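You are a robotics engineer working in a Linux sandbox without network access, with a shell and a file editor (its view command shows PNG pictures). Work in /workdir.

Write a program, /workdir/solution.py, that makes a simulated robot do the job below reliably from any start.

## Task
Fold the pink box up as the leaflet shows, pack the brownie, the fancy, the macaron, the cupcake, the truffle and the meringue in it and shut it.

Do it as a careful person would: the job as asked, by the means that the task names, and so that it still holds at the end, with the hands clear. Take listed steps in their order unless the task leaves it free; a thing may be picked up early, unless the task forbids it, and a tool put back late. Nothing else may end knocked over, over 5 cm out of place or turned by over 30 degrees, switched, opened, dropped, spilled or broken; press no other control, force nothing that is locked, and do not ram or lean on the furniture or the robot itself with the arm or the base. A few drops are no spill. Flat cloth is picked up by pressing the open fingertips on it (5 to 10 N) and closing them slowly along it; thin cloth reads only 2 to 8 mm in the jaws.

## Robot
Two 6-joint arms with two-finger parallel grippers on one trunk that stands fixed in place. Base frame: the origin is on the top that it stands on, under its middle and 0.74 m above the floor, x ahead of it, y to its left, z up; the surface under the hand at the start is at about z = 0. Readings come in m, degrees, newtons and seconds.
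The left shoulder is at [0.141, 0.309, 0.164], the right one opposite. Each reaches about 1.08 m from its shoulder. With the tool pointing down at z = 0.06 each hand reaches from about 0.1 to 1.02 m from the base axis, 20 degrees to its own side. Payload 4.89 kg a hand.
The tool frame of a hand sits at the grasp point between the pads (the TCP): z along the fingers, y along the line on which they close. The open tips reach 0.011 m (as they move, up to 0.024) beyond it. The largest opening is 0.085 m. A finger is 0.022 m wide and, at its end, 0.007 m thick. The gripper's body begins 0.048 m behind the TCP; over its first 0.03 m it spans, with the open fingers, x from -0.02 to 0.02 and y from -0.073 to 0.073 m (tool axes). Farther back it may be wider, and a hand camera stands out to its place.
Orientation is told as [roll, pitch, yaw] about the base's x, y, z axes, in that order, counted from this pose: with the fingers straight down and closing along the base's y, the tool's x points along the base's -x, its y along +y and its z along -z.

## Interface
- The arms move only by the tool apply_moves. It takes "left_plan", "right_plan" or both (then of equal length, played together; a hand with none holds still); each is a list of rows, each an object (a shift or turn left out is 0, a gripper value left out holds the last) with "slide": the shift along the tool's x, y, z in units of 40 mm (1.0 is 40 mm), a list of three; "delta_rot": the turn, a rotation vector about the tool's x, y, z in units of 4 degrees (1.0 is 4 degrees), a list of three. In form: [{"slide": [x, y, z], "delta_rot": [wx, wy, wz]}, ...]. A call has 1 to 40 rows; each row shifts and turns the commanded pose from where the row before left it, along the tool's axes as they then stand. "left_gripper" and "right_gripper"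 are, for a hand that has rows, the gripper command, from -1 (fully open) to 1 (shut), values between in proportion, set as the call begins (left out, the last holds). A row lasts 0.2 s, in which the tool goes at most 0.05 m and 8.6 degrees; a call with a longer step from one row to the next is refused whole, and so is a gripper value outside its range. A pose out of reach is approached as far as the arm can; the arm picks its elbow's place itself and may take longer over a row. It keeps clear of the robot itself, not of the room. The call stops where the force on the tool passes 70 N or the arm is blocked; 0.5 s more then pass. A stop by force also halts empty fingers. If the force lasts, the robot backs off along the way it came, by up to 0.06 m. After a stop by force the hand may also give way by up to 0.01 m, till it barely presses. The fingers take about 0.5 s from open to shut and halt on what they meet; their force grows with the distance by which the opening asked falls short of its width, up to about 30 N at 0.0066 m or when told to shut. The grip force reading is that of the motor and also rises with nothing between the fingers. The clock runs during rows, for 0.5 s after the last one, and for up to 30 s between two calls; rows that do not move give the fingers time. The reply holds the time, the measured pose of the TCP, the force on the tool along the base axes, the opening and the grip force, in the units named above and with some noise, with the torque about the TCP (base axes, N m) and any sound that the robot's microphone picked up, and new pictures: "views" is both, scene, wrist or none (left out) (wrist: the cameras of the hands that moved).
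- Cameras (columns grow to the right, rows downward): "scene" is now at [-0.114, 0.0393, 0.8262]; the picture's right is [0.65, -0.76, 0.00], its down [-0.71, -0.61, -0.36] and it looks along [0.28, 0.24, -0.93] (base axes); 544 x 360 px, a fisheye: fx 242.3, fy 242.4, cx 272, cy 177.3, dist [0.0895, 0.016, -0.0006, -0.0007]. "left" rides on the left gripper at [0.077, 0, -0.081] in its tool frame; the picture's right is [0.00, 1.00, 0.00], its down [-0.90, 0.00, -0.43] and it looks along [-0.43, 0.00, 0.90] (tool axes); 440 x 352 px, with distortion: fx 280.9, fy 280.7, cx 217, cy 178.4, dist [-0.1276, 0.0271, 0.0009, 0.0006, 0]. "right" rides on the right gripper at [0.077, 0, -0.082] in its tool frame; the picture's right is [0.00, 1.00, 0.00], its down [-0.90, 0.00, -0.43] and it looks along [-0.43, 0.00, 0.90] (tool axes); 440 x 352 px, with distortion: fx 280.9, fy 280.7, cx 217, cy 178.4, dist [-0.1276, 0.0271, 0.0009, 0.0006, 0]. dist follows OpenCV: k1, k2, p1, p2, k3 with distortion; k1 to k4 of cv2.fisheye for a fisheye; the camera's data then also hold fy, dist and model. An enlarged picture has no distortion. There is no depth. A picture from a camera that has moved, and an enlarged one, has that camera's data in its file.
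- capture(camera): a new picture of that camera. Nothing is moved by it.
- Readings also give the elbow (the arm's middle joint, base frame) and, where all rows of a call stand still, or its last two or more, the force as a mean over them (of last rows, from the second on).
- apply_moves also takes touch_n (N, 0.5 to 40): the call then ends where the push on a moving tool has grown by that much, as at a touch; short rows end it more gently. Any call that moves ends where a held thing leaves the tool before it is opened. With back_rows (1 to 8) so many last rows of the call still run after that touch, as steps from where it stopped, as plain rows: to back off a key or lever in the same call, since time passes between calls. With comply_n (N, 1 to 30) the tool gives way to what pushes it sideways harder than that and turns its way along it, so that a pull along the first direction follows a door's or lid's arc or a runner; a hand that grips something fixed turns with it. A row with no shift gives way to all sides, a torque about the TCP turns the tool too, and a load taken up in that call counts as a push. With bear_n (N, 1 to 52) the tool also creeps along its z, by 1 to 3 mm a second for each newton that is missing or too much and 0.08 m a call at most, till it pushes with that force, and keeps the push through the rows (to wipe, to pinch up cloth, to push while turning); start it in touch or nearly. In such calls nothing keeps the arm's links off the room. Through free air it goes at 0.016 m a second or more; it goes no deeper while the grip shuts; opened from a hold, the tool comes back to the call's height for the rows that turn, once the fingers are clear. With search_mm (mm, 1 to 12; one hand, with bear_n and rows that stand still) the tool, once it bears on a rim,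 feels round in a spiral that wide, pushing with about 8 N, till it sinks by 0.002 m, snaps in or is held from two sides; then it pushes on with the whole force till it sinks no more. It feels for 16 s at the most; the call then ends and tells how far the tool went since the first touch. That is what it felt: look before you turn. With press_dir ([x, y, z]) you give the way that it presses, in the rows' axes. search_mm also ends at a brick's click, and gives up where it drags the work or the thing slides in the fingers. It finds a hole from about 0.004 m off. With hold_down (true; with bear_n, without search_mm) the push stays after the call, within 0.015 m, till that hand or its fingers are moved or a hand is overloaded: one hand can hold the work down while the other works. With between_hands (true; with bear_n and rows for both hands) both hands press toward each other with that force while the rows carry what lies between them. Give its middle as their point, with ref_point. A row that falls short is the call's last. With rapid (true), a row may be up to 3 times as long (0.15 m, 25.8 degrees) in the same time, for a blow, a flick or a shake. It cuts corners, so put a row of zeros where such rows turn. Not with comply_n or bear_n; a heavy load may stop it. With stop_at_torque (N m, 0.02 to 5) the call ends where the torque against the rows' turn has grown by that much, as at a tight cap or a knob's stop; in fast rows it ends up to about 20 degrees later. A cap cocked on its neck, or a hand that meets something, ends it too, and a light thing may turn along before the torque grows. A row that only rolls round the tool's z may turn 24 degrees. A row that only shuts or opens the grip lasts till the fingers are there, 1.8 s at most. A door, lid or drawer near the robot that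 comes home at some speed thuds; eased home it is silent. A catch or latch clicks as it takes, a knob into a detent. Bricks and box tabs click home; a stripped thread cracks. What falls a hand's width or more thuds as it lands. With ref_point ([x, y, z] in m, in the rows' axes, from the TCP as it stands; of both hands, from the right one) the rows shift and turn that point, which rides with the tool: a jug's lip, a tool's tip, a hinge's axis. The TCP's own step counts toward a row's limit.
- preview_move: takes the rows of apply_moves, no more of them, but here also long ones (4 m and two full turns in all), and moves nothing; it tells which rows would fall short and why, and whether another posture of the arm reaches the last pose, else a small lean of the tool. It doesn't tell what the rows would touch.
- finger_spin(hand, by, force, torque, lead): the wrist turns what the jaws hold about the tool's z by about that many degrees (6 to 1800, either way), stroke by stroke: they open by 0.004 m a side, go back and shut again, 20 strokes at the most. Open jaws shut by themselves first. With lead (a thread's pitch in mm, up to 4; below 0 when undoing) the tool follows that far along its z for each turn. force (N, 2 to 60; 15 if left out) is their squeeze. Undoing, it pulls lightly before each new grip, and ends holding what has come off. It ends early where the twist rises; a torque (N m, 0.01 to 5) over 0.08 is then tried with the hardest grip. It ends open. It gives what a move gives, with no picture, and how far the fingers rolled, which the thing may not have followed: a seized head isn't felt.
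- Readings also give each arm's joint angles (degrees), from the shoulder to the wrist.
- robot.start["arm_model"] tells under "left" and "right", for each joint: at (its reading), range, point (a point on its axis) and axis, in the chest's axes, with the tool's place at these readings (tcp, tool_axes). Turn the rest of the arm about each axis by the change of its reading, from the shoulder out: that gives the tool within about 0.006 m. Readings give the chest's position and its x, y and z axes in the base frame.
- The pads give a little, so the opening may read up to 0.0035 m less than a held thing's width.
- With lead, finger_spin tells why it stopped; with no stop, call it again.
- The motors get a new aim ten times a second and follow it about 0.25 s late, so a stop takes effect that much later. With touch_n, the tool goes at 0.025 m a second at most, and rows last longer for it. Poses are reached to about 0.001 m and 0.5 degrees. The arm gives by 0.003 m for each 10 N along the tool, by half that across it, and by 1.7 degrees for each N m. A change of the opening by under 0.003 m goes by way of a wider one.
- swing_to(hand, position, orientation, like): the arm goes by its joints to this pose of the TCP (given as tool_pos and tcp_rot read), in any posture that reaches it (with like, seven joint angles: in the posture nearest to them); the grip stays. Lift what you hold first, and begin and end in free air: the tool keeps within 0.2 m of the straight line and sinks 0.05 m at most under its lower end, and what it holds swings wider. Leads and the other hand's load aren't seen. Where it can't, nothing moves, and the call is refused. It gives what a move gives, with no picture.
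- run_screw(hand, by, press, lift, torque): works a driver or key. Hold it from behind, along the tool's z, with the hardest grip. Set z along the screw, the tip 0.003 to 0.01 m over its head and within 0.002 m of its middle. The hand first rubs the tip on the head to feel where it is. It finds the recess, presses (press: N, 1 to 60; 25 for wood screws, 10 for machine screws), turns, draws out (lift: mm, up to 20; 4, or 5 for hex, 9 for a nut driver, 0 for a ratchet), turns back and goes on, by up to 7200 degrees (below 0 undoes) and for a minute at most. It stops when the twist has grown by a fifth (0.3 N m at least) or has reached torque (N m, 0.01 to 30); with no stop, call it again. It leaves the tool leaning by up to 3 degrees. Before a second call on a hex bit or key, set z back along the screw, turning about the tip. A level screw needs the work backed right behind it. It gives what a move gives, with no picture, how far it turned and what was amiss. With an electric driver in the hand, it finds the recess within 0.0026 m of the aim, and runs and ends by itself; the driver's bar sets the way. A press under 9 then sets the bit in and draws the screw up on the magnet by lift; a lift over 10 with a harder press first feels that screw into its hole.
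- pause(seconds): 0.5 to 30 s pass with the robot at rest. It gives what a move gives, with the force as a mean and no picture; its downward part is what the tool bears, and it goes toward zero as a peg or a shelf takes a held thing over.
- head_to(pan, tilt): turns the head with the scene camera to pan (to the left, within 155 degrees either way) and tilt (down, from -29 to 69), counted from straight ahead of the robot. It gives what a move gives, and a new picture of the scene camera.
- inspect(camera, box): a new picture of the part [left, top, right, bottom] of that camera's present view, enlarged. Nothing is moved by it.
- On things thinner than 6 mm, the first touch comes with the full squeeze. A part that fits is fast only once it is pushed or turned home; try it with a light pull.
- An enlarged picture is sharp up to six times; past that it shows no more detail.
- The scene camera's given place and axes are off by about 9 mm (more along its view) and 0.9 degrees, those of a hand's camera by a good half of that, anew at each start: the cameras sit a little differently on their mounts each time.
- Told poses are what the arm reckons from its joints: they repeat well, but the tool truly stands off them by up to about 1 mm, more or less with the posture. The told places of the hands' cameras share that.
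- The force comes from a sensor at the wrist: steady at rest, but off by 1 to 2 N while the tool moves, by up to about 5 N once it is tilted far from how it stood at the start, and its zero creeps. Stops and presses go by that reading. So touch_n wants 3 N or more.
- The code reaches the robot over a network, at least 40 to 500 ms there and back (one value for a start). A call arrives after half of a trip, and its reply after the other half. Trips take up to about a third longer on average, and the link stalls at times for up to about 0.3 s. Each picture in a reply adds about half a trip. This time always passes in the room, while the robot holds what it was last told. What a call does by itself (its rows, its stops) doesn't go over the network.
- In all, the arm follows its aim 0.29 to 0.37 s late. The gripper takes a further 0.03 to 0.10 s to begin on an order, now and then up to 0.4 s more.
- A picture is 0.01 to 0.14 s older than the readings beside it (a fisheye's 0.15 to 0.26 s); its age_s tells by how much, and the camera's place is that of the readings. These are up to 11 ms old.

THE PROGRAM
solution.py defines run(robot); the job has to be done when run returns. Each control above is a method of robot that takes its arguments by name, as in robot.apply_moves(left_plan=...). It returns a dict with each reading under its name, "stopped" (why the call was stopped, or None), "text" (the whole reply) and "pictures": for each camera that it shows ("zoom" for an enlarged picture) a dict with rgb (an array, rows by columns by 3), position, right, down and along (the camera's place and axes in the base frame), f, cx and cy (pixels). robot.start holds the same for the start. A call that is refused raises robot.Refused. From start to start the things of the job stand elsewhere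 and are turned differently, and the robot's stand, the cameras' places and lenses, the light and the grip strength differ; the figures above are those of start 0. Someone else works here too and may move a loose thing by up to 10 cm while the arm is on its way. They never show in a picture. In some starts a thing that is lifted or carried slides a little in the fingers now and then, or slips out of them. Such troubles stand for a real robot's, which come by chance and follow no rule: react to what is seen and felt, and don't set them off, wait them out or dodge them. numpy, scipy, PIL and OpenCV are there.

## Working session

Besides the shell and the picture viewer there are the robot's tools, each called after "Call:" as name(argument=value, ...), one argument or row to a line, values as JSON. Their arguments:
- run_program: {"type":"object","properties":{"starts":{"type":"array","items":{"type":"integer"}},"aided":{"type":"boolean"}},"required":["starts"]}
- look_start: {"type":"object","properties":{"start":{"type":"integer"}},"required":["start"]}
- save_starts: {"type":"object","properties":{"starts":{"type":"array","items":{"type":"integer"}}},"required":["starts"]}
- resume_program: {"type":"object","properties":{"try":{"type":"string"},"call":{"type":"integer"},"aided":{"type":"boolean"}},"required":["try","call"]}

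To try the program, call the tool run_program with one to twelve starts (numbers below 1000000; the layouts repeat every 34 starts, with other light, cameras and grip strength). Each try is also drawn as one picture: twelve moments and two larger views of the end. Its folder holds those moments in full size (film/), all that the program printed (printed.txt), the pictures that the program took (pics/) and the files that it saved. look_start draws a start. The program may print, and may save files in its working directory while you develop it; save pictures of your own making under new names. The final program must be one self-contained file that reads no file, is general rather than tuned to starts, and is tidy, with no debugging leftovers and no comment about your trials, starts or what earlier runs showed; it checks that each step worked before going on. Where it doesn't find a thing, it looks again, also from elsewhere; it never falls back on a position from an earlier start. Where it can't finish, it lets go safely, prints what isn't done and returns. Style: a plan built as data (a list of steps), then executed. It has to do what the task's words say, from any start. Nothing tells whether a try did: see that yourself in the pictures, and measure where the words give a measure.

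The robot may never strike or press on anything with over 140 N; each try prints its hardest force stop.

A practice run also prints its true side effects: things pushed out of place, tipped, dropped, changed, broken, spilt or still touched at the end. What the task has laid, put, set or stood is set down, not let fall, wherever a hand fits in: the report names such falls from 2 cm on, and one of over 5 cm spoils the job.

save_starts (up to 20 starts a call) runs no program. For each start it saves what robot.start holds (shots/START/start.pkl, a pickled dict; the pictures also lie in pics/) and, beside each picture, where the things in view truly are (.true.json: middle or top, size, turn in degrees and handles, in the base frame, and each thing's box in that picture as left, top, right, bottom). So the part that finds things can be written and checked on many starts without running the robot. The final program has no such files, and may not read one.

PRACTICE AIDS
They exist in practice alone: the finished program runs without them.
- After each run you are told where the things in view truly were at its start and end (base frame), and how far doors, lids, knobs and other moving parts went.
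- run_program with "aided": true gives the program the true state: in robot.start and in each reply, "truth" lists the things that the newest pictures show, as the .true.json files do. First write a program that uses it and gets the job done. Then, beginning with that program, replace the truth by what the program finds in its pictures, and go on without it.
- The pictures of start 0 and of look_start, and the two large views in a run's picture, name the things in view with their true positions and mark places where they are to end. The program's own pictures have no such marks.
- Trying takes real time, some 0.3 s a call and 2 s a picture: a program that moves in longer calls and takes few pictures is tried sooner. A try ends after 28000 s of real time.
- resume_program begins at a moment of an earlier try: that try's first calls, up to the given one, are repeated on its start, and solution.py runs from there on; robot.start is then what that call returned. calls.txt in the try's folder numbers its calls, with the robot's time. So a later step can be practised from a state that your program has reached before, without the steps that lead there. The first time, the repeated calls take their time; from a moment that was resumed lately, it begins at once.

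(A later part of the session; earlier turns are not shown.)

Call:
run_program(
  starts=[102,103,104,105,106,107,108,109,110,111,112,113],
  aided=true,
)

```text
start 102: the program ran to its end; ended at 1045 s after 807 calls; force stops 0; side effects: none; picture: runs/076_start102/film.png
truly, at the start (base frame, m): pink box middle [0.028, -0.153, 0.001], turned 171.0 degrees; brownie middle [0.132, 0.234, 0.011], turned 96.0 degrees; pink box inside top [0.028, -0.154, 0.002], turned 171.0 degrees; fancy middle [0.0, 0.118, 0.012], turned 76.0 degrees; macaron middle [-0.007, 0.282, 0.012], turned 158.0 degrees; cupcake middle [0.516, 0.293, 0.018], turned 25.0 degrees; truffle middle [0.435, 0.336, 0.013], turned -91.0 degrees; meringue middle [0.117, 0.109, 0.016], turned 134.0 degrees; leaflet middle [0.391, -0.153, 0.133], turned -83.0 degrees; pink box left front ear middle [0.169, -0.067, 0.001], turned to -0.0 degrees (shut 90.0, open 0.0)
truly, at the end (base frame, m): plug middle [0.2, 0.39, 0.014], turned -168.0 degrees; pink box left back ear middle [0.031, -0.269, 0.027], turned to 89.5 degrees (shut 90.0, open 0.0); pink box back wall middle [0.027, -0.195, 0.027], turned to 87.7 degrees (shut 90.0, open 0.0); pink box right back ear middle [0.03, -0.122, 0.027], turned to 89.5 degrees (shut 90.0, open 0.0); pink box lid middle [0.102, -0.195, 0.053], turned to 92.4 degrees (shut 90.0, open 0.0); pink box left lid wing middle [0.106, -0.292, 0.032], turned to 91.8 degrees (shut 90.0, open 0.0)
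truly, parts that move: pink box left front ear turns from 90 (shut) to 0 (open) degrees: -0 at the start, -78.1 to 158.2 on the way, 90.2 at the end; pink box right back ear turns from 90 (shut) to 0 (open) degrees: 0 at the start, -78.9 to 157.7 on the way, 89.5 at the end; pink box right lid wing turns from 90 (shut) to 0 (open) degrees: 0 at the start, 0 to 161.7 on the way, 93.8 at the end; pink box right side turns from 90 (shut) to 0 (open) degrees: 0 at the start, 0 to 163.2 on the way, 90.1 at the end; pink box back wall turns from 90 (shut) to 0 (open) degrees: -0 at the start, -0.3 to 90.5 on the way, 87.7 at the end; pink box lid turns from 90 (shut) to 0 (open) degrees: 0 at the start, 0 to 92.4 on the way, 92.4 at the end; pink box right front ear turns from 90 (shut) to 0 (open) degrees: -0 at the start, -77.2 to 158.1 on the way, 89.6 at the end; pink box lid flap turns from 90 (shut) to 0 (open) degrees: 0 at the start, 0 to 109.8 on the way, 87.4 at the end
 #1 around [-10.2  -9.6   0.7] 14 13 15 21 19 13
 #2 around [-0.1  0.8  0.5] 2 2 1 2 3 2
The box is folded, packed and shut.
S 34.5 |br 1.0 1.5 |fa 2.3 2.1 |ma 3.3 3.2 |ma 1.2 1.2 |cu .9 1.1 |tr .3 1.1 1.5 |me .1 .0 .0 .0 .1 1.1 .7 .0

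start 103: the program ran to its end; ended at 1019 s after 758 calls; force stops 0; side effects: none; picture: runs/076_start103/film.png
truly, at the start (base frame, m): pink box middle [0.087, -0.188, 0.001], turned 142.0 degrees; brownie middle [0.273, 0.003, 0.011], turned 0.0 degrees; pink box inside top [0.087, -0.189, 0.002], turned 142.0 degrees; fancy middle [0.224, 0.186, 0.012], turned -25.0 degrees; macaron middle [0.438, 0.157, 0.012], turned -136.0 degrees; cupcake middle [0.524, 0.252, 0.018], turned -9.0 degrees; truffle middle [0.555, 0.369, 0.013], turned -21.0 degrees; meringue middle [0.217, 0.278, 0.016], turned 19.0 degrees; leaflet middle [0.429, -0.22, 0.133], turned -85.0 degrees; plug middle [0.25, 0.39, 0.014], turned -168.0 degrees; pink box left front ear middle [0.253, -0.183, 0.001], turned to -0.0 degrees (shut 90.0, open 0.0); pink box inner wall middle [0.188, -0.061, 0.001], turned to -0.0 degrees (shut 90.0, open 0.0); pink box wall top middle [0.171, -0.083, 0.001], turned to -0.0 degrees (shut 90.0, open 0.0); pink box front wall middle [0.153, -0.105, 0.001], turned to -0.0 degrees (shut 90.0, open 0.0)
truly, at the end (base frame, m): plug middle [0.25, 0.39, 0.014], turned -168.0 degrees; pink box back wall middle [0.026, -0.195, 0.027], turned to 87.7 degrees (shut 90.0, open 0.0); pink box right back ear middle [0.03, -0.121, 0.027], turned to 89.5 degrees (shut 90.0, open 0.0); pink box lid middle [0.102, -0.195, 0.052], turned to 92.8 degrees (shut 90.0, open 0.0); pink box left lid wing middle [0.105, -0.292, 0.032], turned to 91.5 degrees (shut 90.0, open 0.0)
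truly, parts that move: pink box left front ear turns from 90 (shut) to 0 (open) degrees: -0 at the start, -74.2 to 158.6 on the way, 90 at the end; pink box inner wall turns from 90 (shut) to 0 (open) degrees: -0 at the start, -0 to 98.8 on the way, 89.8 at the end; pink box wall top turns from 90 (shut) to 0 (open) degrees: -0 at the start, -0.7 to 101.9 on the way, 89.4 at the end; pink box front wall turns from 90 (shut) to 0 (open) degrees: -0 at the start, -2.1 to 90.5 on the way, 89.5 at the end; pink box right lid wing turns from 90 (shut) to 0 (open) degrees: 0 at the start, 0 to 159.4 on the way, 92.5 at the end; pink box right back ear turns from 90 (shut) to 0 (open) degrees: 0 at the start, -81.8 to 158.4 on the way, 89.5 at the end; pink box lid flap turns from 90 (shut) to 0 (open) degrees: 0 at the start, 0 to 108.1 on the way, 87.1 at the end; pink box lid turns from 90 (shut) to 0 (open) degrees: -0 at the start, -0.1 to 92.8 on the way, 92.8 at the end
 #1 around [  9.8 -24.9  -1.1] 19 15 16 17 14 13
 #2 around [ 1.5  0.5 -0.3] 1 1 1 2 2 1
The box is folded, packed and shut.
S 26.6 |br .8 .9 |fa 1.2 .9 |ma .1 .0 1.4 1.4 |cu 1.2 .8 |tr .8 .9 |me .1 1.3 1.2 .1

start 104: the program ran to its end; ended at 1095 s after 774 calls; force stops 0; side effects: none; picture: runs/076_start104/film.png
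truly, at the start (base frame, m): pink box middle [0.078, -0.175, 0.001], turned 167.0 degrees; brownie middle [0.433, 0.093, 0.011], turned -58.0 degrees; pink box inside top [0.078, -0.176, 0.002], turned 167.0 degrees; fancy middle [0.199, 0.126, 0.012], turned -144.0 degrees; macaron middle [0.354, -0.005, 0.012], turned 18.0 degrees; cupcake middle [0.296, 0.218, 0.018], turned 61.0 degrees; truffle middle [0.455, 0.395, 0.013], turned 105.0 degrees; meringue middle [0.472, 0.318, 0.016], turned -130.0 degrees; leaflet middle [0.414, -0.34, 0.133], turned -105.0 degrees; pink box left front ear middle [0.226, -0.101, 0.001], turned to -0.0 degrees (shut 90.0, open 0.0)
truly, at the end (base frame, m): plug middle [0.25, 0.34, 0.014], turned -168.0 degrees; pink box left back ear middle [0.03, -0.267, 0.027], turned to 89.5 degrees (shut 90.0, open 0.0); pink box back wall middle [0.027, -0.194, 0.027], turned to 87.7 degrees (shut 90.0, open 0.0); pink box right back ear middle [0.031, -0.121, 0.027], turned to 89.5 degrees (shut 90.0, open 0.0); pink box lid middle [0.103, -0.194, 0.053], turned to 92.0 degrees (shut 90.0, open 0.0); pink box left lid wing middle [0.106, -0.291, 0.033], turned to 91.3 degrees (shut 90.0, open 0.0)
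truly, parts that move: pink box left front ear turns from 90 (shut) to 0 (open) degrees: -0 at the start, -77 to 158 on the way, 90.1 at the end; pink box right back ear turns from 90 (shut) to 0 (open) degrees: 0 at the start, -76.5 to 158 on the way, 89.5 at the end; pink box right lid wing turns from 90 (shut) to 0 (open) degrees: 0 at the start, 0 to 159.2 on the way, 91.8 at the end; pink box right side turns from 90 (shut) to 0 (open) degrees: 0 at the start, 0 to 162.5 on the way, 90.2 at the end; pink box lid turns from 90 (shut) to 0 (open) degrees: 0 at the start, -0.1 to 92 on the way, 92 at the end; pink box back wall turns from 90 (shut) to 0 (open) degrees: -0 at the start, -0.3 to 90.5 on the way, 87.7 at the end; pink box right front ear turns from 90 (shut) to 0 (open) degrees: -0 at the start, -75.3 to 157.8 on the way, 89.6 at the end; pink box lid flap turns from 90 (shut) to 0 (open) degrees: 0 at the start, 0 to 107.8 on the way, 87.8 at the end
 #1 around [-4.4  9.5  0.4] 14 12 13 12 16 16
 #2 around [ 0.5  0.6 -0.5] 2 1 0 2 1 2
The box is folded, packed and shut.
S 24.3 .1 |br 3.1 3.3 |fa 1.2 .6 |ma 2.2 2.1 |cu 1.6 1.4 |tr .0 1.2 1.0 |me .1 .1 .1 1.6 1.3 .1

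start 105: the program ran to its end; ended at 1081 s after 791 calls; force stops 0; side effects: none; picture: runs/076_start105/film.png
truly, at the start (base frame, m): pink box middle [0.152, -0.25, 0.001], turned 178.0 degrees; brownie middle [0.348, 0.095, 0.011], turned -62.0 degrees; pink box inside top [0.152, -0.251, 0.002], turned 178.0 degrees; fancy middle [0.019, 0.157, 0.012], turned -146.0 degrees; macaron middle [0.381, 0.004, 0.012], turned 34.0 degrees; cupcake middle [0.42, 0.401, 0.018], turned -161.0 degrees; meringue middle [0.462, 0.159, 0.016], turned -152.0 degrees; leaflet middle [0.443, -0.281, 0.133], turned -104.0 degrees; pink box left front ear middle [0.283, -0.149, 0.001], turned to -0.0 degrees (shut 90.0, open 0.0); plug middle [0.25, 0.34, 0.014], turned -168.0 degrees; pink box left side middle [0.279, -0.255, 0.001], turned to 0.0 degrees (shut 90.0, open 0.0); pink box inner wall middle [0.159, -0.088, 0.001], turned to -0.0 degrees (shut 90.0, open 0.0); pink box wall top middle [0.158, -0.116, 0.001], turned to -0.0 degrees (shut 90.0, open 0.0); pink box front wall middle [0.156, -0.144, 0.001], turned to -0.0 degrees (shut 90.0, open 0.0)
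truly, at the end (base frame, m): plug middle [0.25, 0.34, 0.014], turned -168.0 degrees; pink box back wall middle [0.028, -0.195, 0.027], turned to 87.8 degrees (shut 90.0, open 0.0); pink box right back ear middle [0.032, -0.122, 0.027], turned to 89.9 degrees (shut 90.0, open 0.0); pink box lid middle [0.103, -0.195, 0.052], turned to 93.2 degrees (shut 90.0, open 0.0); pink box left lid wing middle [0.107, -0.292, 0.031], turned to 93.8 degrees (shut 90.0, open 0.0)
truly, parts that move: pink box left front ear turns from 90 (shut) to 0 (open) degrees: -0 at the start, -77.7 to 157.5 on the way, 90.1 at the end; pink box left side turns from 90 (shut) to 0 (open) degrees: 0 at the start, 0 to 163.4 on the way, 89.9 at the end; pink box inner wall turns from 90 (shut) to 0 (open) degrees: -0 at the start, -0 to 105 on the way, 88.2 at the end; pink box wall top turns from 90 (shut) to 0 (open) degrees: -0 at the start, -0.4 to 102 on the way, 91 at the end; pink box front wall turns from 90 (shut) to 0 (open) degrees: -0 at the start, -2.2 to 90.5 on the way, 89.5 at the end; pink box right side turns from 90 (shut) to 0 (open) degrees: 0 at the start, 0 to 163.8 on the way, 90.1 at the end; pink box right front ear turns from 90 (shut) to 0 (open) degrees: -0 at the start, -79 to 157.9 on the way, 89.6 at the end; pink box right back ear turns from 90 (shut) to 0 (open) degrees: 0 at the start, -81.2 to 158 on the way, 89.9 at the end
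 #1 around [-12.3   2.6  -0.4] 12 11 14 13 13 13
 #2 around [-0.5  1.3 -0.4] 3 2 2 3 2 2
 #69 brownie z52 [ 1.  -0.3 -0.1] q0.56
The box is folded, packed and shut.
S 30.6 |br 1.5 1.1 |fa 1.0 1.3 |ma 2.7 3.1 |cu 1.0 .8 |tr 1.6 1.2 |tr .8 .5 |me .0 1.7 1.2 .0

start 106: the program ran to its end; ended at 956 s after 787 calls; force stops 0; side effects: none; picture: runs/076_start106/film.png
truly, at the start (base frame, m): pink box middle [0.136, -0.165, 0.001], turned 166.0 degrees; brownie middle [0.333, 0.246, 0.011], turned 86.0 degrees; pink box inside top [0.135, -0.167, 0.002], turned 166.0 degrees; fancy middle [0.064, 0.079, 0.012], turned -73.0 degrees; macaron middle [0.206, 0.279, 0.012], turned 124.0 degrees; cupcake middle [0.252, 0.131, 0.018], turned -58.0 degrees; truffle middle [0.475, 0.405, 0.013], turned -94.0 degrees; meringue middle [0.373, 0.431, 0.016], turned 157.0 degrees; leaflet middle [0.441, -0.117, 0.133], turned -90.0 degrees; pink box left front ear middle [0.285, -0.093, 0.001], turned to -0.0 degrees (shut 90.0, open 0.0); pink box inner wall middle [0.175, -0.008, 0.001], turned to -0.0 degrees (shut 90.0, open 0.0); pink box wall top middle [0.169, -0.035, 0.001], turned to -0.0 degrees (shut 90.0, open 0.0); pink box left side middle [0.259, -0.197, 0.001], turned to 0.0 degrees (shut 90.0, open 0.0); pink box front wall middle [0.162, -0.063, 0.001], turned to -0.0 degrees (shut 90.0, open 0.0)
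truly, at the end (base frame, m): plug middle [0.25, 0.39, 0.014], turned -168.0 degrees; pink box back wall middle [0.027, -0.196, 0.027], turned to 87.7 degrees (shut 90.0, open 0.0); pink box right back ear middle [0.03, -0.122, 0.027], turned to 89.5 degrees (shut 90.0, open 0.0); pink box lid middle [0.102, -0.196, 0.053], turned to 92.0 degrees (shut 90.0, open 0.0); pink box left lid wing middle [0.106, -0.292, 0.033], turned to 91.8 degrees (shut 90.0, open 0.0)
truly, parts that move: pink box left front ear turns from 90 (shut) to 0 (open) degrees: -0 at the start, -77.1 to 158 on the way, 90 at the end; pink box inner wall turns from 90 (shut) to 0 (open) degrees: -0 at the start, -0 to 105 on the way, 91.8 at the end; pink box wall top turns from 90 (shut) to 0 (open) degrees: -0 at the start, -0.4 to 101.9 on the way, 87.4 at the end; pink box left side turns from 90 (shut) to 0 (open) degrees: 0 at the start, 0 to 163.2 on the way, 90.1 at the end; pink box front wall turns from 90 (shut) to 0 (open) degrees: -0 at the start, -2.7 to 90.5 on the way, 89.5 at the end; pink box right back ear turns from 90 (shut) to 0 (open) degrees: 0 at the start, -77.1 to 158.1 on the way, 89.5 at the end; pink box right side turns from 90 (shut) to 0 (open) degrees: 0 at the start, 0 to 162.6 on the way, 90 at the end; pink box right lid wing turns from 90 (shut) to 0 (open) degrees: 0 at the start, 0 to 161.6 on the way, 93.4 at the end
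 #1 around [9.  6.1 0.3] 14 10 11 11 16 nan
 #2 around [-0.8  0.8 -0.1] 2 1 3 2 3 nan
The box is folded, packed and shut.
S 18.0 |fa 1.0 1.4 .1 |br 1.7 1.8 |fa 1.7 1.4 |ma 2.5 2.4 |cu .3 1.0 1.4 |tr 1.3 1.1 |me .0 .8 .6 .1

start 107: the program ran to its end; ended at 952 s after 757 calls; force stops 0; side effects: none; picture: runs/076_start107/film.png
truly, at the start (base frame, m): pink box middle [0.153, -0.22, 0.001], turned -163.0 degrees; brownie middle [0.277, 0.119, 0.011], turned -112.0 degrees; pink box inside top [0.153, -0.221, 0.002], turned -163.0 degrees; fancy middle [0.079, 0.086, 0.012], turned 49.0 degrees; macaron middle [0.002, 0.201, 0.012], turned -130.0 degrees; cupcake middle [0.314, -0.002, 0.018], turned 120.0 degrees; truffle middle [0.55, 0.304, 0.013], turned 152.0 degrees; meringue middle [0.418, 0.326, 0.016], turned -57.0 degrees; leaflet middle [0.482, -0.302, 0.133], turned -98.0 degrees; pink box left side middle [0.274, -0.183, 0.001], turned to 0.0 degrees (shut 90.0, open 0.0); pink box left back ear middle [0.305, -0.283, 0.001], turned to 0.0 degrees (shut 90.0, open 0.0); pink box left front ear middle [0.243, -0.081, 0.001], turned to -0.0 degrees (shut 90.0, open 0.0); pink box left lid wing middle [0.327, -0.387, 0.001], turned to 0.0 degrees (shut 90.0, open 0.0); pink box back wall middle [0.184, -0.321, 0.001], turned to -0.0 degrees (shut 90.0, open 0.0); pink box front wall middle [0.122, -0.119, 0.001], turned to -0.0 degrees (shut 90.0, open 0.0); pink box wall top middle [0.114, -0.091, 0.001], turned to -0.0 degrees (shut 90.0, open 0.0)
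truly, at the end (base frame, m): plug middle [0.25, 0.34, 0.014], turned -168.0 degrees; pink box left back ear middle [0.032, -0.268, 0.027], turned to 89.5 degrees (shut 90.0, open 0.0); pink box back wall middle [0.028, -0.195, 0.027], turned to 87.8 degrees (shut 90.0, open 0.0); pink box right back ear middle [0.031, -0.122, 0.027], turned to 89.5 degrees (shut 90.0, open 0.0); pink box lid middle [0.104, -0.195, 0.052], turned to 93.3 degrees (shut 90.0, open 0.0); pink box left lid wing middle [0.107, -0.292, 0.031], turned to 92.0 degrees (shut 90.0, open 0.0)
truly, parts that move: pink box left side turns from 90 (shut) to 0 (open) degrees: 0 at the start, 0 to 163.1 on the way, 90 at the end; pink box left back ear turns from 90 (shut) to 0 (open) degrees: 0 at the start, -78.7 to 157.8 on the way, 89.5 at the end; pink box left front ear turns from 90 (shut) to 0 (open) degrees: -0 at the start, -77 to 158.6 on the way, 90.1 at the end; pink box left lid wing turns from 90 (shut) to 0 (open) degrees: 0 at the start, 0 to 160.3 on the way, 92 at the end; pink box back wall turns from 90 (shut) to 0 (open) degrees: -0 at the start, -0.4 to 90.5 on the way, 87.8 at the end; pink box front wall turns from 90 (shut) to 0 (open) degrees: -0 at the start, -1.7 to 90.5 on the way, 89.5 at the end; pink box wall top turns from 90 (shut) to 0 (open) degrees: -0 at the start, -0.7 to 102 on the way, 90.2 at the end; pink box right front ear turns from 90 (shut) to 0 (open) degrees: -0 at the start, -78.7 to 157.6 on the way, 89.6 at the end
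 #1 around [  2.3 -13.   -0.2] 15 14 14 14 15 15
 #2 around [-1.   1.2  0.1] 1 1 2 1 3 3
The box is folded, packed and shut.
S 30.1 |br .7 .7 .5 |fa 2.4 1.6 |ma 2.2 2.3 |cu 1.6 2.0 |tr .0 1.3 1.4 |me .0 1.5 1.3 .0

start 108: the program ran to its end; ended at 1170 s after 767 calls; force stops 0; side effects: none; picture: runs/076_start108/film.png
truly, at the start (base frame, m): pink box middle [0.076, -0.219, 0.001], turned -154.0 degrees; brownie middle [0.033, 0.099, 0.011], turned 54.0 degrees; pink box inside top [0.076, -0.22, 0.002], turned -154.0 degrees; fancy middle [0.114, 0.216, 0.012], turned 127.0 degrees; macaron middle [0.373, 0.182, 0.012], turned 153.0 degrees; cupcake middle [0.179, 0.131, 0.018], turned 46.0 degrees; truffle middle [0.472, 0.347, 0.013], turned -87.0 degrees; meringue middle [0.515, 0.25, 0.016], turned 108.0 degrees; leaflet middle [0.435, -0.222, 0.133], turned -94.0 degrees; pink box left side middle [0.19, -0.163, 0.001], turned to 0.0 degrees (shut 90.0, open 0.0); pink box left front ear middle [0.143, -0.068, 0.001], turned to -0.0 degrees (shut 90.0, open 0.0); pink box left back ear middle [0.236, -0.257, 0.001], turned to 0.0 degrees (shut 90.0, open 0.0)
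truly, at the end (base frame, m): pink box middle [0.109, -0.195, 0.001], turned 90.0 degrees; plug middle [0.25, 0.34, 0.014], turned -168.0 degrees; pink box back wall middle [0.028, -0.196, 0.027], turned to 87.7 degrees (shut 90.0, open 0.0); pink box right back ear middle [0.031, -0.122, 0.027], turned to 89.5 degrees (shut 90.0, open 0.0); pink box lid middle [0.103, -0.195, 0.053], turned to 92.2 degrees (shut 90.0, open 0.0); pink box left lid wing middle [0.107, -0.292, 0.033], turned to 93.6 degrees (shut 90.0, open 0.0)
truly, parts that move: pink box left side turns from 90 (shut) to 0 (open) degrees: 0 at the start, 0 to 163.2 on the way, 90.1 at the end; pink box left front ear turns from 90 (shut) to 0 (open) degrees: -0 at the start, -77.2 to 157.8 on the way, 90.1 at the end; pink box left back ear turns from 90 (shut) to 0 (open) degrees: 0 at the start, -78.9 to 158.1 on the way, 89.5 at the end; pink box right front ear turns from 90 (shut) to 0 (open) degrees: -0 at the start, -77.7 to 158 on the way, 89.6 at the end; pink box right side turns from 90 (shut) to 0 (open) degrees: 0 at the start, 0 to 163.4 on the way, 90.3 at the end; pink box front wall turns from 90 (shut) to 0 (open) degrees: -0 at the start, -1.9 to 90.5 on the way, 89.5 at the end; pink box wall top turns from 90 (shut) to 0 (open) degrees: -0 at the start, -0.7 to 101.1 on the way, 89.7 at the end; pink box inner wall turns from 90 (shut) to 0 (open) degrees: -0 at the start, -0 to 98.6 on the way, 89.5 at the end
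 #1 around [ 3.2 12.   0.8] 10 12 15 12 16 17
 #2 around [-1.1 -0.3  0.3] 1 2 2 1 1 1
 #44 493s [-0.7 -0.3  0.2] q0.96 fw43/0
The box is folded, packed and shut.
S 20.9 |br .8 .9 |fa 1.2 1.1 |ma 2.2 2.0 |cu .6 1.0 1.0 |tr .2 .8 .6 |me .1 .1 .0 1.1 1.1 .1

start 109: the program ran to its end; ended at 1038 s after 776 calls; force stops 0; side effects: none; picture: runs/076_start109/film.png
truly, at the start (base frame, m): pink box middle [0.091, -0.235, 0.001], turned 144.0 degrees; brownie middle [0.343, 0.194, 0.011], turned -63.0 degrees; pink box inside top [0.091, -0.236, 0.002], turned 144.0 degrees; fancy middle [0.122, 0.15, 0.012], turned 151.0 degrees; macaron middle [0.212, 0.219, 0.012], turned -157.0 degrees; cupcake middle [0.447, 0.112, 0.018], turned -55.0 degrees; truffle middle [0.428, 0.236, 0.013], turned 84.0 degrees; meringue middle [0.351, 0.31, 0.016], turned 100.0 degrees; leaflet middle [0.43, -0.188, 0.133], turned -96.0 degrees; pink box inner wall middle [0.188, -0.105, 0.001], turned to -0.0 degrees (shut 90.0, open 0.0); pink box left front ear middle [0.257, -0.225, 0.001], turned to -0.0 degrees (shut 90.0, open 0.0); pink box wall top middle [0.171, -0.127, 0.001], turned to -0.0 degrees (shut 90.0, open 0.0); pink box front wall middle [0.154, -0.15, 0.001], turned to -0.0 degrees (shut 90.0, open 0.0)
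truly, at the end (base frame, m): plug middle [0.25, 0.34, 0.014], turned -168.0 degrees; pink box back wall middle [0.027, -0.195, 0.027], turned to 87.7 degrees (shut 90.0, open 0.0); pink box right back ear middle [0.03, -0.122, 0.027], turned to 89.5 degrees (shut 90.0, open 0.0); pink box lid middle [0.102, -0.194, 0.053], turned to 92.3 degrees (shut 90.0, open 0.0); pink box left lid wing middle [0.106, -0.29, 0.033], turned to 93.9 degrees (shut 90.0, open 0.0)
truly, parts that move: pink box inner wall turns from 90 (shut) to 0 (open) degrees: -0 at the start, -0 to 97.1 on the way, 89.2 at the end; pink box left front ear turns from 90 (shut) to 0 (open) degrees: -0 at the start, -76.8 to 158.2 on the way, 90 at the end; pink box wall top turns from 90 (shut) to 0 (open) degrees: -0 at the start, -0.4 to 101.9 on the way, 90 at the end; pink box front wall turns from 90 (shut) to 0 (open) degrees: -0 at the start, -2.3 to 90.5 on the way, 89.5 at the end; pink box right lid wing turns from 90 (shut) to 0 (open) degrees: 0 at the start, 0 to 160.9 on the way, 93.1 at the end; pink box right back ear turns from 90 (shut) to 0 (open) degrees: 0 at the start, -80.1 to 158.3 on the way, 89.5 at the end; pink box right side turns from 90 (shut) to 0 (open) degrees: 0 at the start, 0 to 163.5 on the way, 90.2 at the end; pink box lid turns from 90 (shut) to 0 (open) degrees: -0 at the start, -0.1 to 92.3 on the way, 92.3 at the end
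 #1 around [-1.6 11.4 -0.5] 14 14 14 13 15 16
 #2 around [-0.4 -0.3 -0.6] 2 3 0 1 2 2
 #71 holds brownie False q0.92 slip14 z4 o32.0 g0.6
 #110 meringue z102 [-2.4 -2.9  0. ] q0.97
The box is folded, packed and shut.
S 24.2 |br 1.1 1.0 .9 .7 |fa .9 1.1 |ma 1.5 1.7 |cu .8 .9 |tr .9 .7 |me .1 .0 .7 .7 1.3 1.4 .0

start 110: the program ran to its end; ended at 1006 s after 767 calls; force stops 0; side effects: taste brownie broken; picture: runs/076_start110/film.png
truly, at the start (base frame, m): pink box middle [0.054, -0.177, 0.001], turned 173.0 degrees; brownie middle [0.112, 0.189, 0.011], turned 94.0 degrees; pink box inside top [0.054, -0.178, 0.002], turned 173.0 degrees; fancy middle [0.416, 0.036, 0.012], turned 150.0 degrees; macaron middle [0.286, 0.035, 0.012], turned -124.0 degrees; cupcake middle [0.571, 0.273, 0.018], turned 173.0 degrees; truffle middle [0.48, 0.365, 0.013], turned 57.0 degrees; meringue middle [0.393, 0.193, 0.016], turned -8.0 degrees; leaflet middle [0.446, -0.24, 0.133], turned -79.0 degrees; plug middle [0.25, 0.34, 0.014], turned -168.0 degrees; pink box left front ear middle [0.192, -0.086, 0.001], turned to -0.0 degrees (shut 90.0, open 0.0); pink box left side middle [0.18, -0.192, 0.001], turned to 0.0 degrees (shut 90.0, open 0.0)
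truly, at the end (base frame, m): plug middle [0.25, 0.34, 0.014], turned -168.0 degrees; pink box back wall middle [0.028, -0.194, 0.027], turned to 87.7 degrees (shut 90.0, open 0.0); pink box right back ear middle [0.032, -0.121, 0.027], turned to 89.5 degrees (shut 90.0, open 0.0); pink box lid middle [0.103, -0.194, 0.053], turned to 92.6 degrees (shut 90.0, open 0.0); pink box left lid wing middle [0.106, -0.291, 0.032], turned to 92.0 degrees (shut 90.0, open 0.0)
truly, parts that move: pink box left front ear turns from 90 (shut) to 0 (open) degrees: -0 at the start, -77.3 to 158.8 on the way, 90.2 at the end; pink box left side turns from 90 (shut) to 0 (open) degrees: 0 at the start, 0 to 163.3 on the way, 90.2 at the end; pink box right back ear turns from 90 (shut) to 0 (open) degrees: 0 at the start, -78.3 to 158.8 on the way, 89.5 at the end; pink box right lid wing turns from 90 (shut) to 0 (open) degrees: 0 at the start, 0 to 159.4 on the way, 92.2 at the end; pink box right side turns from 90 (shut) to 0 (open) degrees: 0 at the start, 0 to 163 on the way, 90.3 at the end; pink box right front ear turns from 90 (shut) to 0 (open) degrees: -0 at the start, -76.7 to 157.9 on the way, 89.6 at the end; pink box back wall turns from 90 (shut) to 0 (open) degrees: -0 at the start, -0.4 to 90.5 on the way, 87.7 at the end; pink box lid turns from 90 (shut) to 0 (open) degrees: 0 at the start, -0.1 to 92.6 on the way, 92.6 at the end
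 #1 around [-0.1  5.2 -0.2] 3 1 1 4 3 2
 #2 around [1.1 0.7 0.1] 2 2 1 3 2 2
Could not pack the brownie: the grip on the brownie does not get firm.
 #69 around [ 1.7 -0.7 -0.1] 3 2 1 3 2 2
 #70 638s [ 1.9 -0.7 -0.1] q0.95 lf49/50 lbe88/91 llw93/92 rbe89/91 rlw92/92
 #76 holds brownie True q0.82 slip8 z71 o44.0 g0.1
The box is folded, packed and shut.
S 31.2 |br .1 |br 1.1 .6 |fa 1.8 1.4 |ma 2.0 1.8 |cu 3.3 2.4 |tr 1.2 1.2 |me .1 .8 1.0 .0

start 111: the program ran to its end; ended at 1016 s after 772 calls; force stops 0; side effects: none; picture: runs/076_start111/film.png
truly, at the start (base frame, m): pink box middle [0.092, -0.216, 0.001], turned 142.0 degrees; brownie middle [0.374, 0.208, 0.011], turned -149.0 degrees; pink box inside top [0.091, -0.217, 0.002], turned 142.0 degrees; fancy middle [0.154, 0.236, 0.012], turned -97.0 degrees; macaron middle [0.294, 0.187, 0.012], turned 166.0 degrees; cupcake middle [0.345, 0.301, 0.018], turned -139.0 degrees; truffle middle [0.463, 0.442, 0.013], turned 104.0 degrees; meringue middle [0.483, 0.242, 0.016], turned 171.0 degrees; leaflet middle [0.405, -0.222, 0.133], turned -87.0 degrees; pink box left front ear middle [0.258, -0.209, 0.001], turned to -0.0 degrees (shut 90.0, open 0.0); pink box inner wall middle [0.191, -0.088, 0.001], turned to -0.0 degrees (shut 90.0, open 0.0); pink box wall top middle [0.174, -0.11, 0.001], turned to -0.0 degrees (shut 90.0, open 0.0); pink box front wall middle [0.157, -0.132, 0.001], turned to -0.0 degrees (shut 90.0, open 0.0)
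truly, at the end (base frame, m): plug middle [0.2, 0.34, 0.014], turned -168.0 degrees; pink box back wall middle [0.031, -0.197, 0.027], turned to 87.8 degrees (shut 90.0, open 0.0); pink box right back ear middle [0.034, -0.124, 0.027], turned to 90.4 degrees (shut 90.0, open 0.0); pink box lid middle [0.106, -0.197, 0.052], turned to 93.3 degrees (shut 90.0, open 0.0); pink box left lid wing middle [0.109, -0.293, 0.031], turned to 92.5 degrees (shut 90.0, open 0.0)
truly, parts that move: pink box left front ear turns from 90 (shut) to 0 (open) degrees: -0 at the start, -78.2 to 158.7 on the way, 90.9 at the end; pink box inner wall turns from 90 (shut) to 0 (open) degrees: -0 at the start, -0 to 99.4 on the way, 88.8 at the end; pink box wall top turns from 90 (shut) to 0 (open) degrees: -0 at the start, -0.7 to 101.3 on the way, 90.4 at the end; pink box front wall turns from 90 (shut) to 0 (open) degrees: -0 at the start, -1.4 to 90.5 on the way, 89.5 at the end; pink box right lid wing turns from 90 (shut) to 0 (open) degrees: 0 at the start, 0 to 160.9 on the way, 93.3 at the end; pink box right back ear turns from 90 (shut) to 0 (open) degrees: 0 at the start, -81 to 158.6 on the way, 90.4 at the end; pink box lid turns from 90 (shut) to 0 (open) degrees: 0 at the start, 0 to 93.3 on the way, 93.3 at the end; pink box lid flap turns from 90 (shut) to 0 (open) degrees: 0 at the start, 0 to 111.8 on the way, 86.6 at the end
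 #1 around [-2.3  5.8  0.1] 5 4 5 4 4 5
 #2 around [1.2 1.4 0.2] 2 2 2 2 3 3
 #46 436s [0.7 1.6 0.2] q0.94 fw43/0
The box is folded, packed and shut.
S 19.6 |br .9 1.4 |fa 1.5 1.9 |ma 2.3 2.4 |cu 1.4 1.3 |tr .0 1.4 .8 |me .1 .1 .0 1.4 1.6 .0

start 112: the program ran to its end; ended at 789 s after 570 calls; force stops 0; side effects: none; picture: runs/076_start112/film.png
truly, at the start (base frame, m): pink box middle [0.072, -0.18, 0.001], turned -170.0 degrees; brownie middle [0.48, 0.008, 0.011], turned -73.0 degrees; pink box inside top [0.072, -0.181, 0.002], turned -170.0 degrees; fancy middle [0.344, 0.028, 0.012], turned -136.0 degrees; macaron middle [0.202, 0.08, 0.012], turned 119.0 degrees; cupcake middle [0.196, 0.172, 0.018], turned 35.0 degrees; truffle middle [0.478, 0.221, 0.013], turned -1.0 degrees; meringue middle [0.408, 0.251, 0.016], turned -32.0 degrees; leaflet middle [0.421, -0.3, 0.133], turned -90.0 degrees; plug middle [0.25, 0.34, 0.014], turned -168.0 degrees; pink box left side middle [0.197, -0.158, 0.001], turned to 0.0 degrees (shut 90.0, open 0.0)
truly, at the end (base frame, m): pink box middle [0.108, -0.177, 0.001], turned 145.0 degrees; pink box inside top [0.107, -0.178, 0.002], turned 145.0 degrees; macaron middle [0.202, 0.08, 0.012], turned 119.0 degrees; cupcake middle [0.196, 0.172, 0.018], turned 35.0 degrees; meringue middle [0.408, 0.251, 0.016], turned -32.0 degrees; pink box right back ear middle [0.004, -0.197, 0.027], turned to 90.4 degrees (shut 90.0, open 0.0); pink box inner wall middle [0.175, -0.082, 0.038], turned to 62.0 degrees (shut 90.0, open 0.0); pink box back wall middle [0.047, -0.263, 0.001], turned to 0.0 degrees (shut 90.0, open 0.0); pink box left back ear middle [0.124, -0.281, 0.027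], turned to 91.8 degrees (shut 90.0, open 0.0); pink box right side middle [0.026, -0.118, 0.027], turned to 90.2 degrees (shut 90.0, open 0.0); pink box wall top middle [0.184, -0.069, 0.016], turned to 53.1 degrees (shut 90.0, open 0.0); pink box front wall middle [0.169, -0.091, 0.007], turned to 13.9 degrees (shut 90.0, open 0.0); pink box left front ear middle [0.211, -0.156, 0.027], turned to 91.6 degrees (shut 90.0, open 0.0); pink box right front ear middle [0.094, -0.073, 0.027], turned to 91.2 degrees (shut 90.0, open 0.0); pink box left side middle [0.191, -0.235, 0.027], turned to 90.0 degrees (shut 90.0, open 0.0); pink box lid middle [-0.012, -0.346, 0.001], turned to -0.0 degrees (shut 90.0, open 0.0)
truly, parts that move: pink box left side turns from 90 (shut) to 0 (open) degrees: 0 at the start, 0 to 163.1 on the way, 90 at the end; pink box right side turns from 90 (shut) to 0 (open) degrees: 0 at the start, 0 to 163.4 on the way, 90.2 at the end; pink box right back ear turns from 90 (shut) to 0 (open) degrees: 0 at the start, -79.8 to 157.7 on the way, 90.4 at the end; pink box right front ear turns from 90 (shut) to 0 (open) degrees: -0 at the start, -77.9 to 157.9 on the way, 91.2 at the end; pink box right lid wing turns from 90 (shut) to 0 (open) degrees: 0 at the start, 0 to 0.1 on the way, 0 at the end; pink box left front ear turns from 90 (shut) to 0 (open) degrees: -0 at the start, -76.8 to 158.3 on the way, 91.6 at the end; pink box inner wall turns from 90 (shut) to 0 (open) degrees: -0 at the start, -0 to 107.2 on the way, 62 at the end; pink box wall top turns from 90 (shut) to 0 (open) degrees: -0 at the start, -0.8 to 102 on the way, 53.1 at the end
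 #1 around [21.1 15.7 -0. ] 39 34 31 32 43 42
 #2 around [-0.1  0.1 -0.1] 1 0 0 1 1 1
Could not raise and lock the front wall: the tabs did not click home.
 #43 around [-0.  -0.6 -0.2] 1 0 0 0 1 1
 #44 476s [ 0.7 -1.2 -0.1] q0.97 fw89/90 ls90/90 lfe84/90 lbe92/91 rs90/90 rfe111/90 rbe91/91
Could not raise and lock the front wall: the tabs did not click home.
 #47 around [-0.3 -1.2 -0.1] 1 1 0 0 1 1
 #48 595s [ 0.5 -1.2 -0. ] q0.97 fw89/90 ls90/90 lfe84/90 lbe92/91 rs90/90 rfe66/90 rbe91/91
  !! ['stopped in row 14 (left hand): the held thing left the tool; the comma']
642 L14 o20.4 g0.0 F[1,1,1] B[ 83. -221. -34.] t2 iw=88 wt=82 fw=6 lfe=92 rfe=92 ls=92 rs=90 lbe=93
Could not raise and lock the front wall: the tabs did not click home.
 #51 around [27.9 39.8 -2. ] 1 0 0 1 1 1
 #52 717s [ 7.7 11.  -0.3] q0.63 fw85/13 ls91/92 lfe-84/92 lbe14/92 rs90/90 rfe108/91 rbe0/90
 #53 728s [25.2 38.5 -0.2] q0.67
Could not raise and lock the front wall: the box has been moved.
 #54 around [25.2 38.5 -0.2] 1 0 0 0 1 1
 #55 732s [-0.2 -0.9 -0.2] q0.94 fw4/13 ls91/92 lfe92/92 lbe92/92 rs90/90 rfe92/91 rbe91/90
 #61 783s [ 0.5 -0.2  0. ] q0.95 fw13/13
Could not raise and lock the front wall: the front wall stands at 13 degrees.
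Not done: raise and lock the front wall; fold the left lid wing; fold the right lid wing; fold the lid flap; pack the brownie; pack the fancy; pack the macaron; pack the cupcake; pack the truffle; pack the meringue; shut the lid; take the hands away
S 35.0 .1 .0 .0 .1 .1 .1 .1 .0 .0 .1 .1 .1

start 113: the program ran to its end; ended at 1245 s after 805 calls; force stops 0; side effects: none; picture: runs/076_start113/film.png
truly, at the start (base frame, m): pink box middle [0.102, -0.176, 0.001], turned -171.0 degrees; brownie middle [0.316, 0.255, 0.011], turned 32.0 degrees; pink box inside top [0.102, -0.178, 0.002], turned -171.0 degrees; fancy middle [0.08, 0.21, 0.012], turned 143.0 degrees; macaron middle [0.225, 0.05, 0.012], turned -107.0 degrees; cupcake middle [0.446, 0.087, 0.018], turned -100.0 degrees; truffle middle [0.5, 0.239, 0.013], turned -21.0 degrees; meringue middle [0.356, 0.428, 0.016], turned -75.0 degrees; leaflet middle [0.466, -0.183, 0.133], turned -84.0 degrees; plug middle [0.25, 0.34, 0.014], turned -168.0 degrees; pink box left front ear middle [0.211, -0.051, 0.001], turned to -0.0 degrees (shut 90.0, open 0.0); pink box left side middle [0.228, -0.157, 0.001], turned to 0.0 degrees (shut 90.0, open 0.0)
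truly, at the end (base frame, m): pink box middle [0.109, -0.196, 0.001], turned 91.0 degrees; plug middle [0.25, 0.34, 0.014], turned -168.0 degrees; pink box left back ear middle [0.033, -0.269, 0.027], turned to 90.6 degrees (shut 90.0, open 0.0); pink box back wall middle [0.029, -0.196, 0.027], turned to 87.8 degrees (shut 90.0, open 0.0); pink box right back ear middle [0.031, -0.123, 0.027], turned to 90.2 degrees (shut 90.0, open 0.0); pink box lid middle [0.104, -0.196, 0.053], turned to 92.2 degrees (shut 90.0, open 0.0); pink box left lid wing middle [0.108, -0.292, 0.033], turned to 93.5 degrees (shut 90.0, open 0.0)
truly, parts that move: pink box left front ear turns from 90 (shut) to 0 (open) degrees: -0 at the start, -75 to 158 on the way, 90.2 at the end; pink box left side turns from 90 (shut) to 0 (open) degrees: 0 at the start, 0 to 162.4 on the way, 90.2 at the end; pink box right side turns from 90 (shut) to 0 (open) degrees: 0 at the start, 0 to 164.1 on the way, 89.3 at the end; pink box right front ear turns from 90 (shut) to 0 (open) degrees: -0 at the start, -79.7 to 158.1 on the way, 89.6 at the end; pink box right back ear turns from 90 (shut) to 0 (open) degrees: 0 at the start, -81.9 to 157.8 on the way, 90.2 at the end; pink box right lid wing turns from 90 (shut) to 0 (open) degrees: 0 at the start, 0 to 162.3 on the way, 94.6 at the end; pink box wall top turns from 90 (shut) to 0 (open) degrees: -0 at the start, -0.3 to 100.3 on the way, 89.1 at the end; pink box inner wall turns from 90 (shut) to 0 (open) degrees: -0 at the start, -0 to 103.7 on the way, 90.1 at the end
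 #1 around [-7.6 -5.8  0.5] 14 14 12 13 16 nan
 #2 around [-0.8  0.4 -0.1] 1 1 0 0 0 nan
Could not pack the brownie: the grip on the brownie does not get firm.
 #69 around [ 0.7 -0.3  0. ] 2 1 0 1 0 nan
The box is folded, packed and shut.
S 19.5 |br .7 |br 1.3 1.0 |fa 1.3 1.3 |ma 2.3 2.0 |cu 1.2 .5 |tr .4 1.4 1.2 |me .0 .0 .0 .3 .1 .1 1.5 1.2 .1
```

```bash
cd /workdir; ls runs/076_start112 | head -20; cat runs/076_start112/calls.txt | sed -n 300,330p | cut -c1-200
```

```text
arallel. ears can go without holder (cmd ~168, self-limits)
calls.txt
film
film.png
look001.pkl
look002.pkl
look003.pkl
look004.pkl
look005.pkl
look006.pkl
look007.pkl
look008.pkl
look009.pkl
look010.pkl
look011.pkl
look012.pkl
look013.pkl
look014.pkl
look015.pkl
look016.pkl
look017.pkl
300 367.6 s apply_moves
301 375.9 s apply_moves
302 381.6 s apply_moves
303 381.7 s inspect
304 382.8 s pause
305 382.9 s capture
306 384.0 s pause
307 384.1 s capture
308 391.4 s apply_moves
309 392.4 s apply_moves
310 392.6 s preview_move
311 395.9 s apply_moves
312 399.8 s apply_moves
313 402.1 s apply_moves
314 403.9 s apply_moves
315 405.6 s apply_moves
316 407.1 s apply_moves
317 408.2 s pause
318 409.2 s pause
319 410.3 s pause
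320 411.6 s apply_moves
321 413.3 s apply_moves
322 414.2 s apply_moves
323 415.2 s apply_moves
324 416.3 s apply_moves
325 418.4 s apply_moves
326 420.1 s apply_moves
327 421.6 s apply_moves
328 422.7 s apply_moves
329 423.8 s pause
330 424.9 s pause
```

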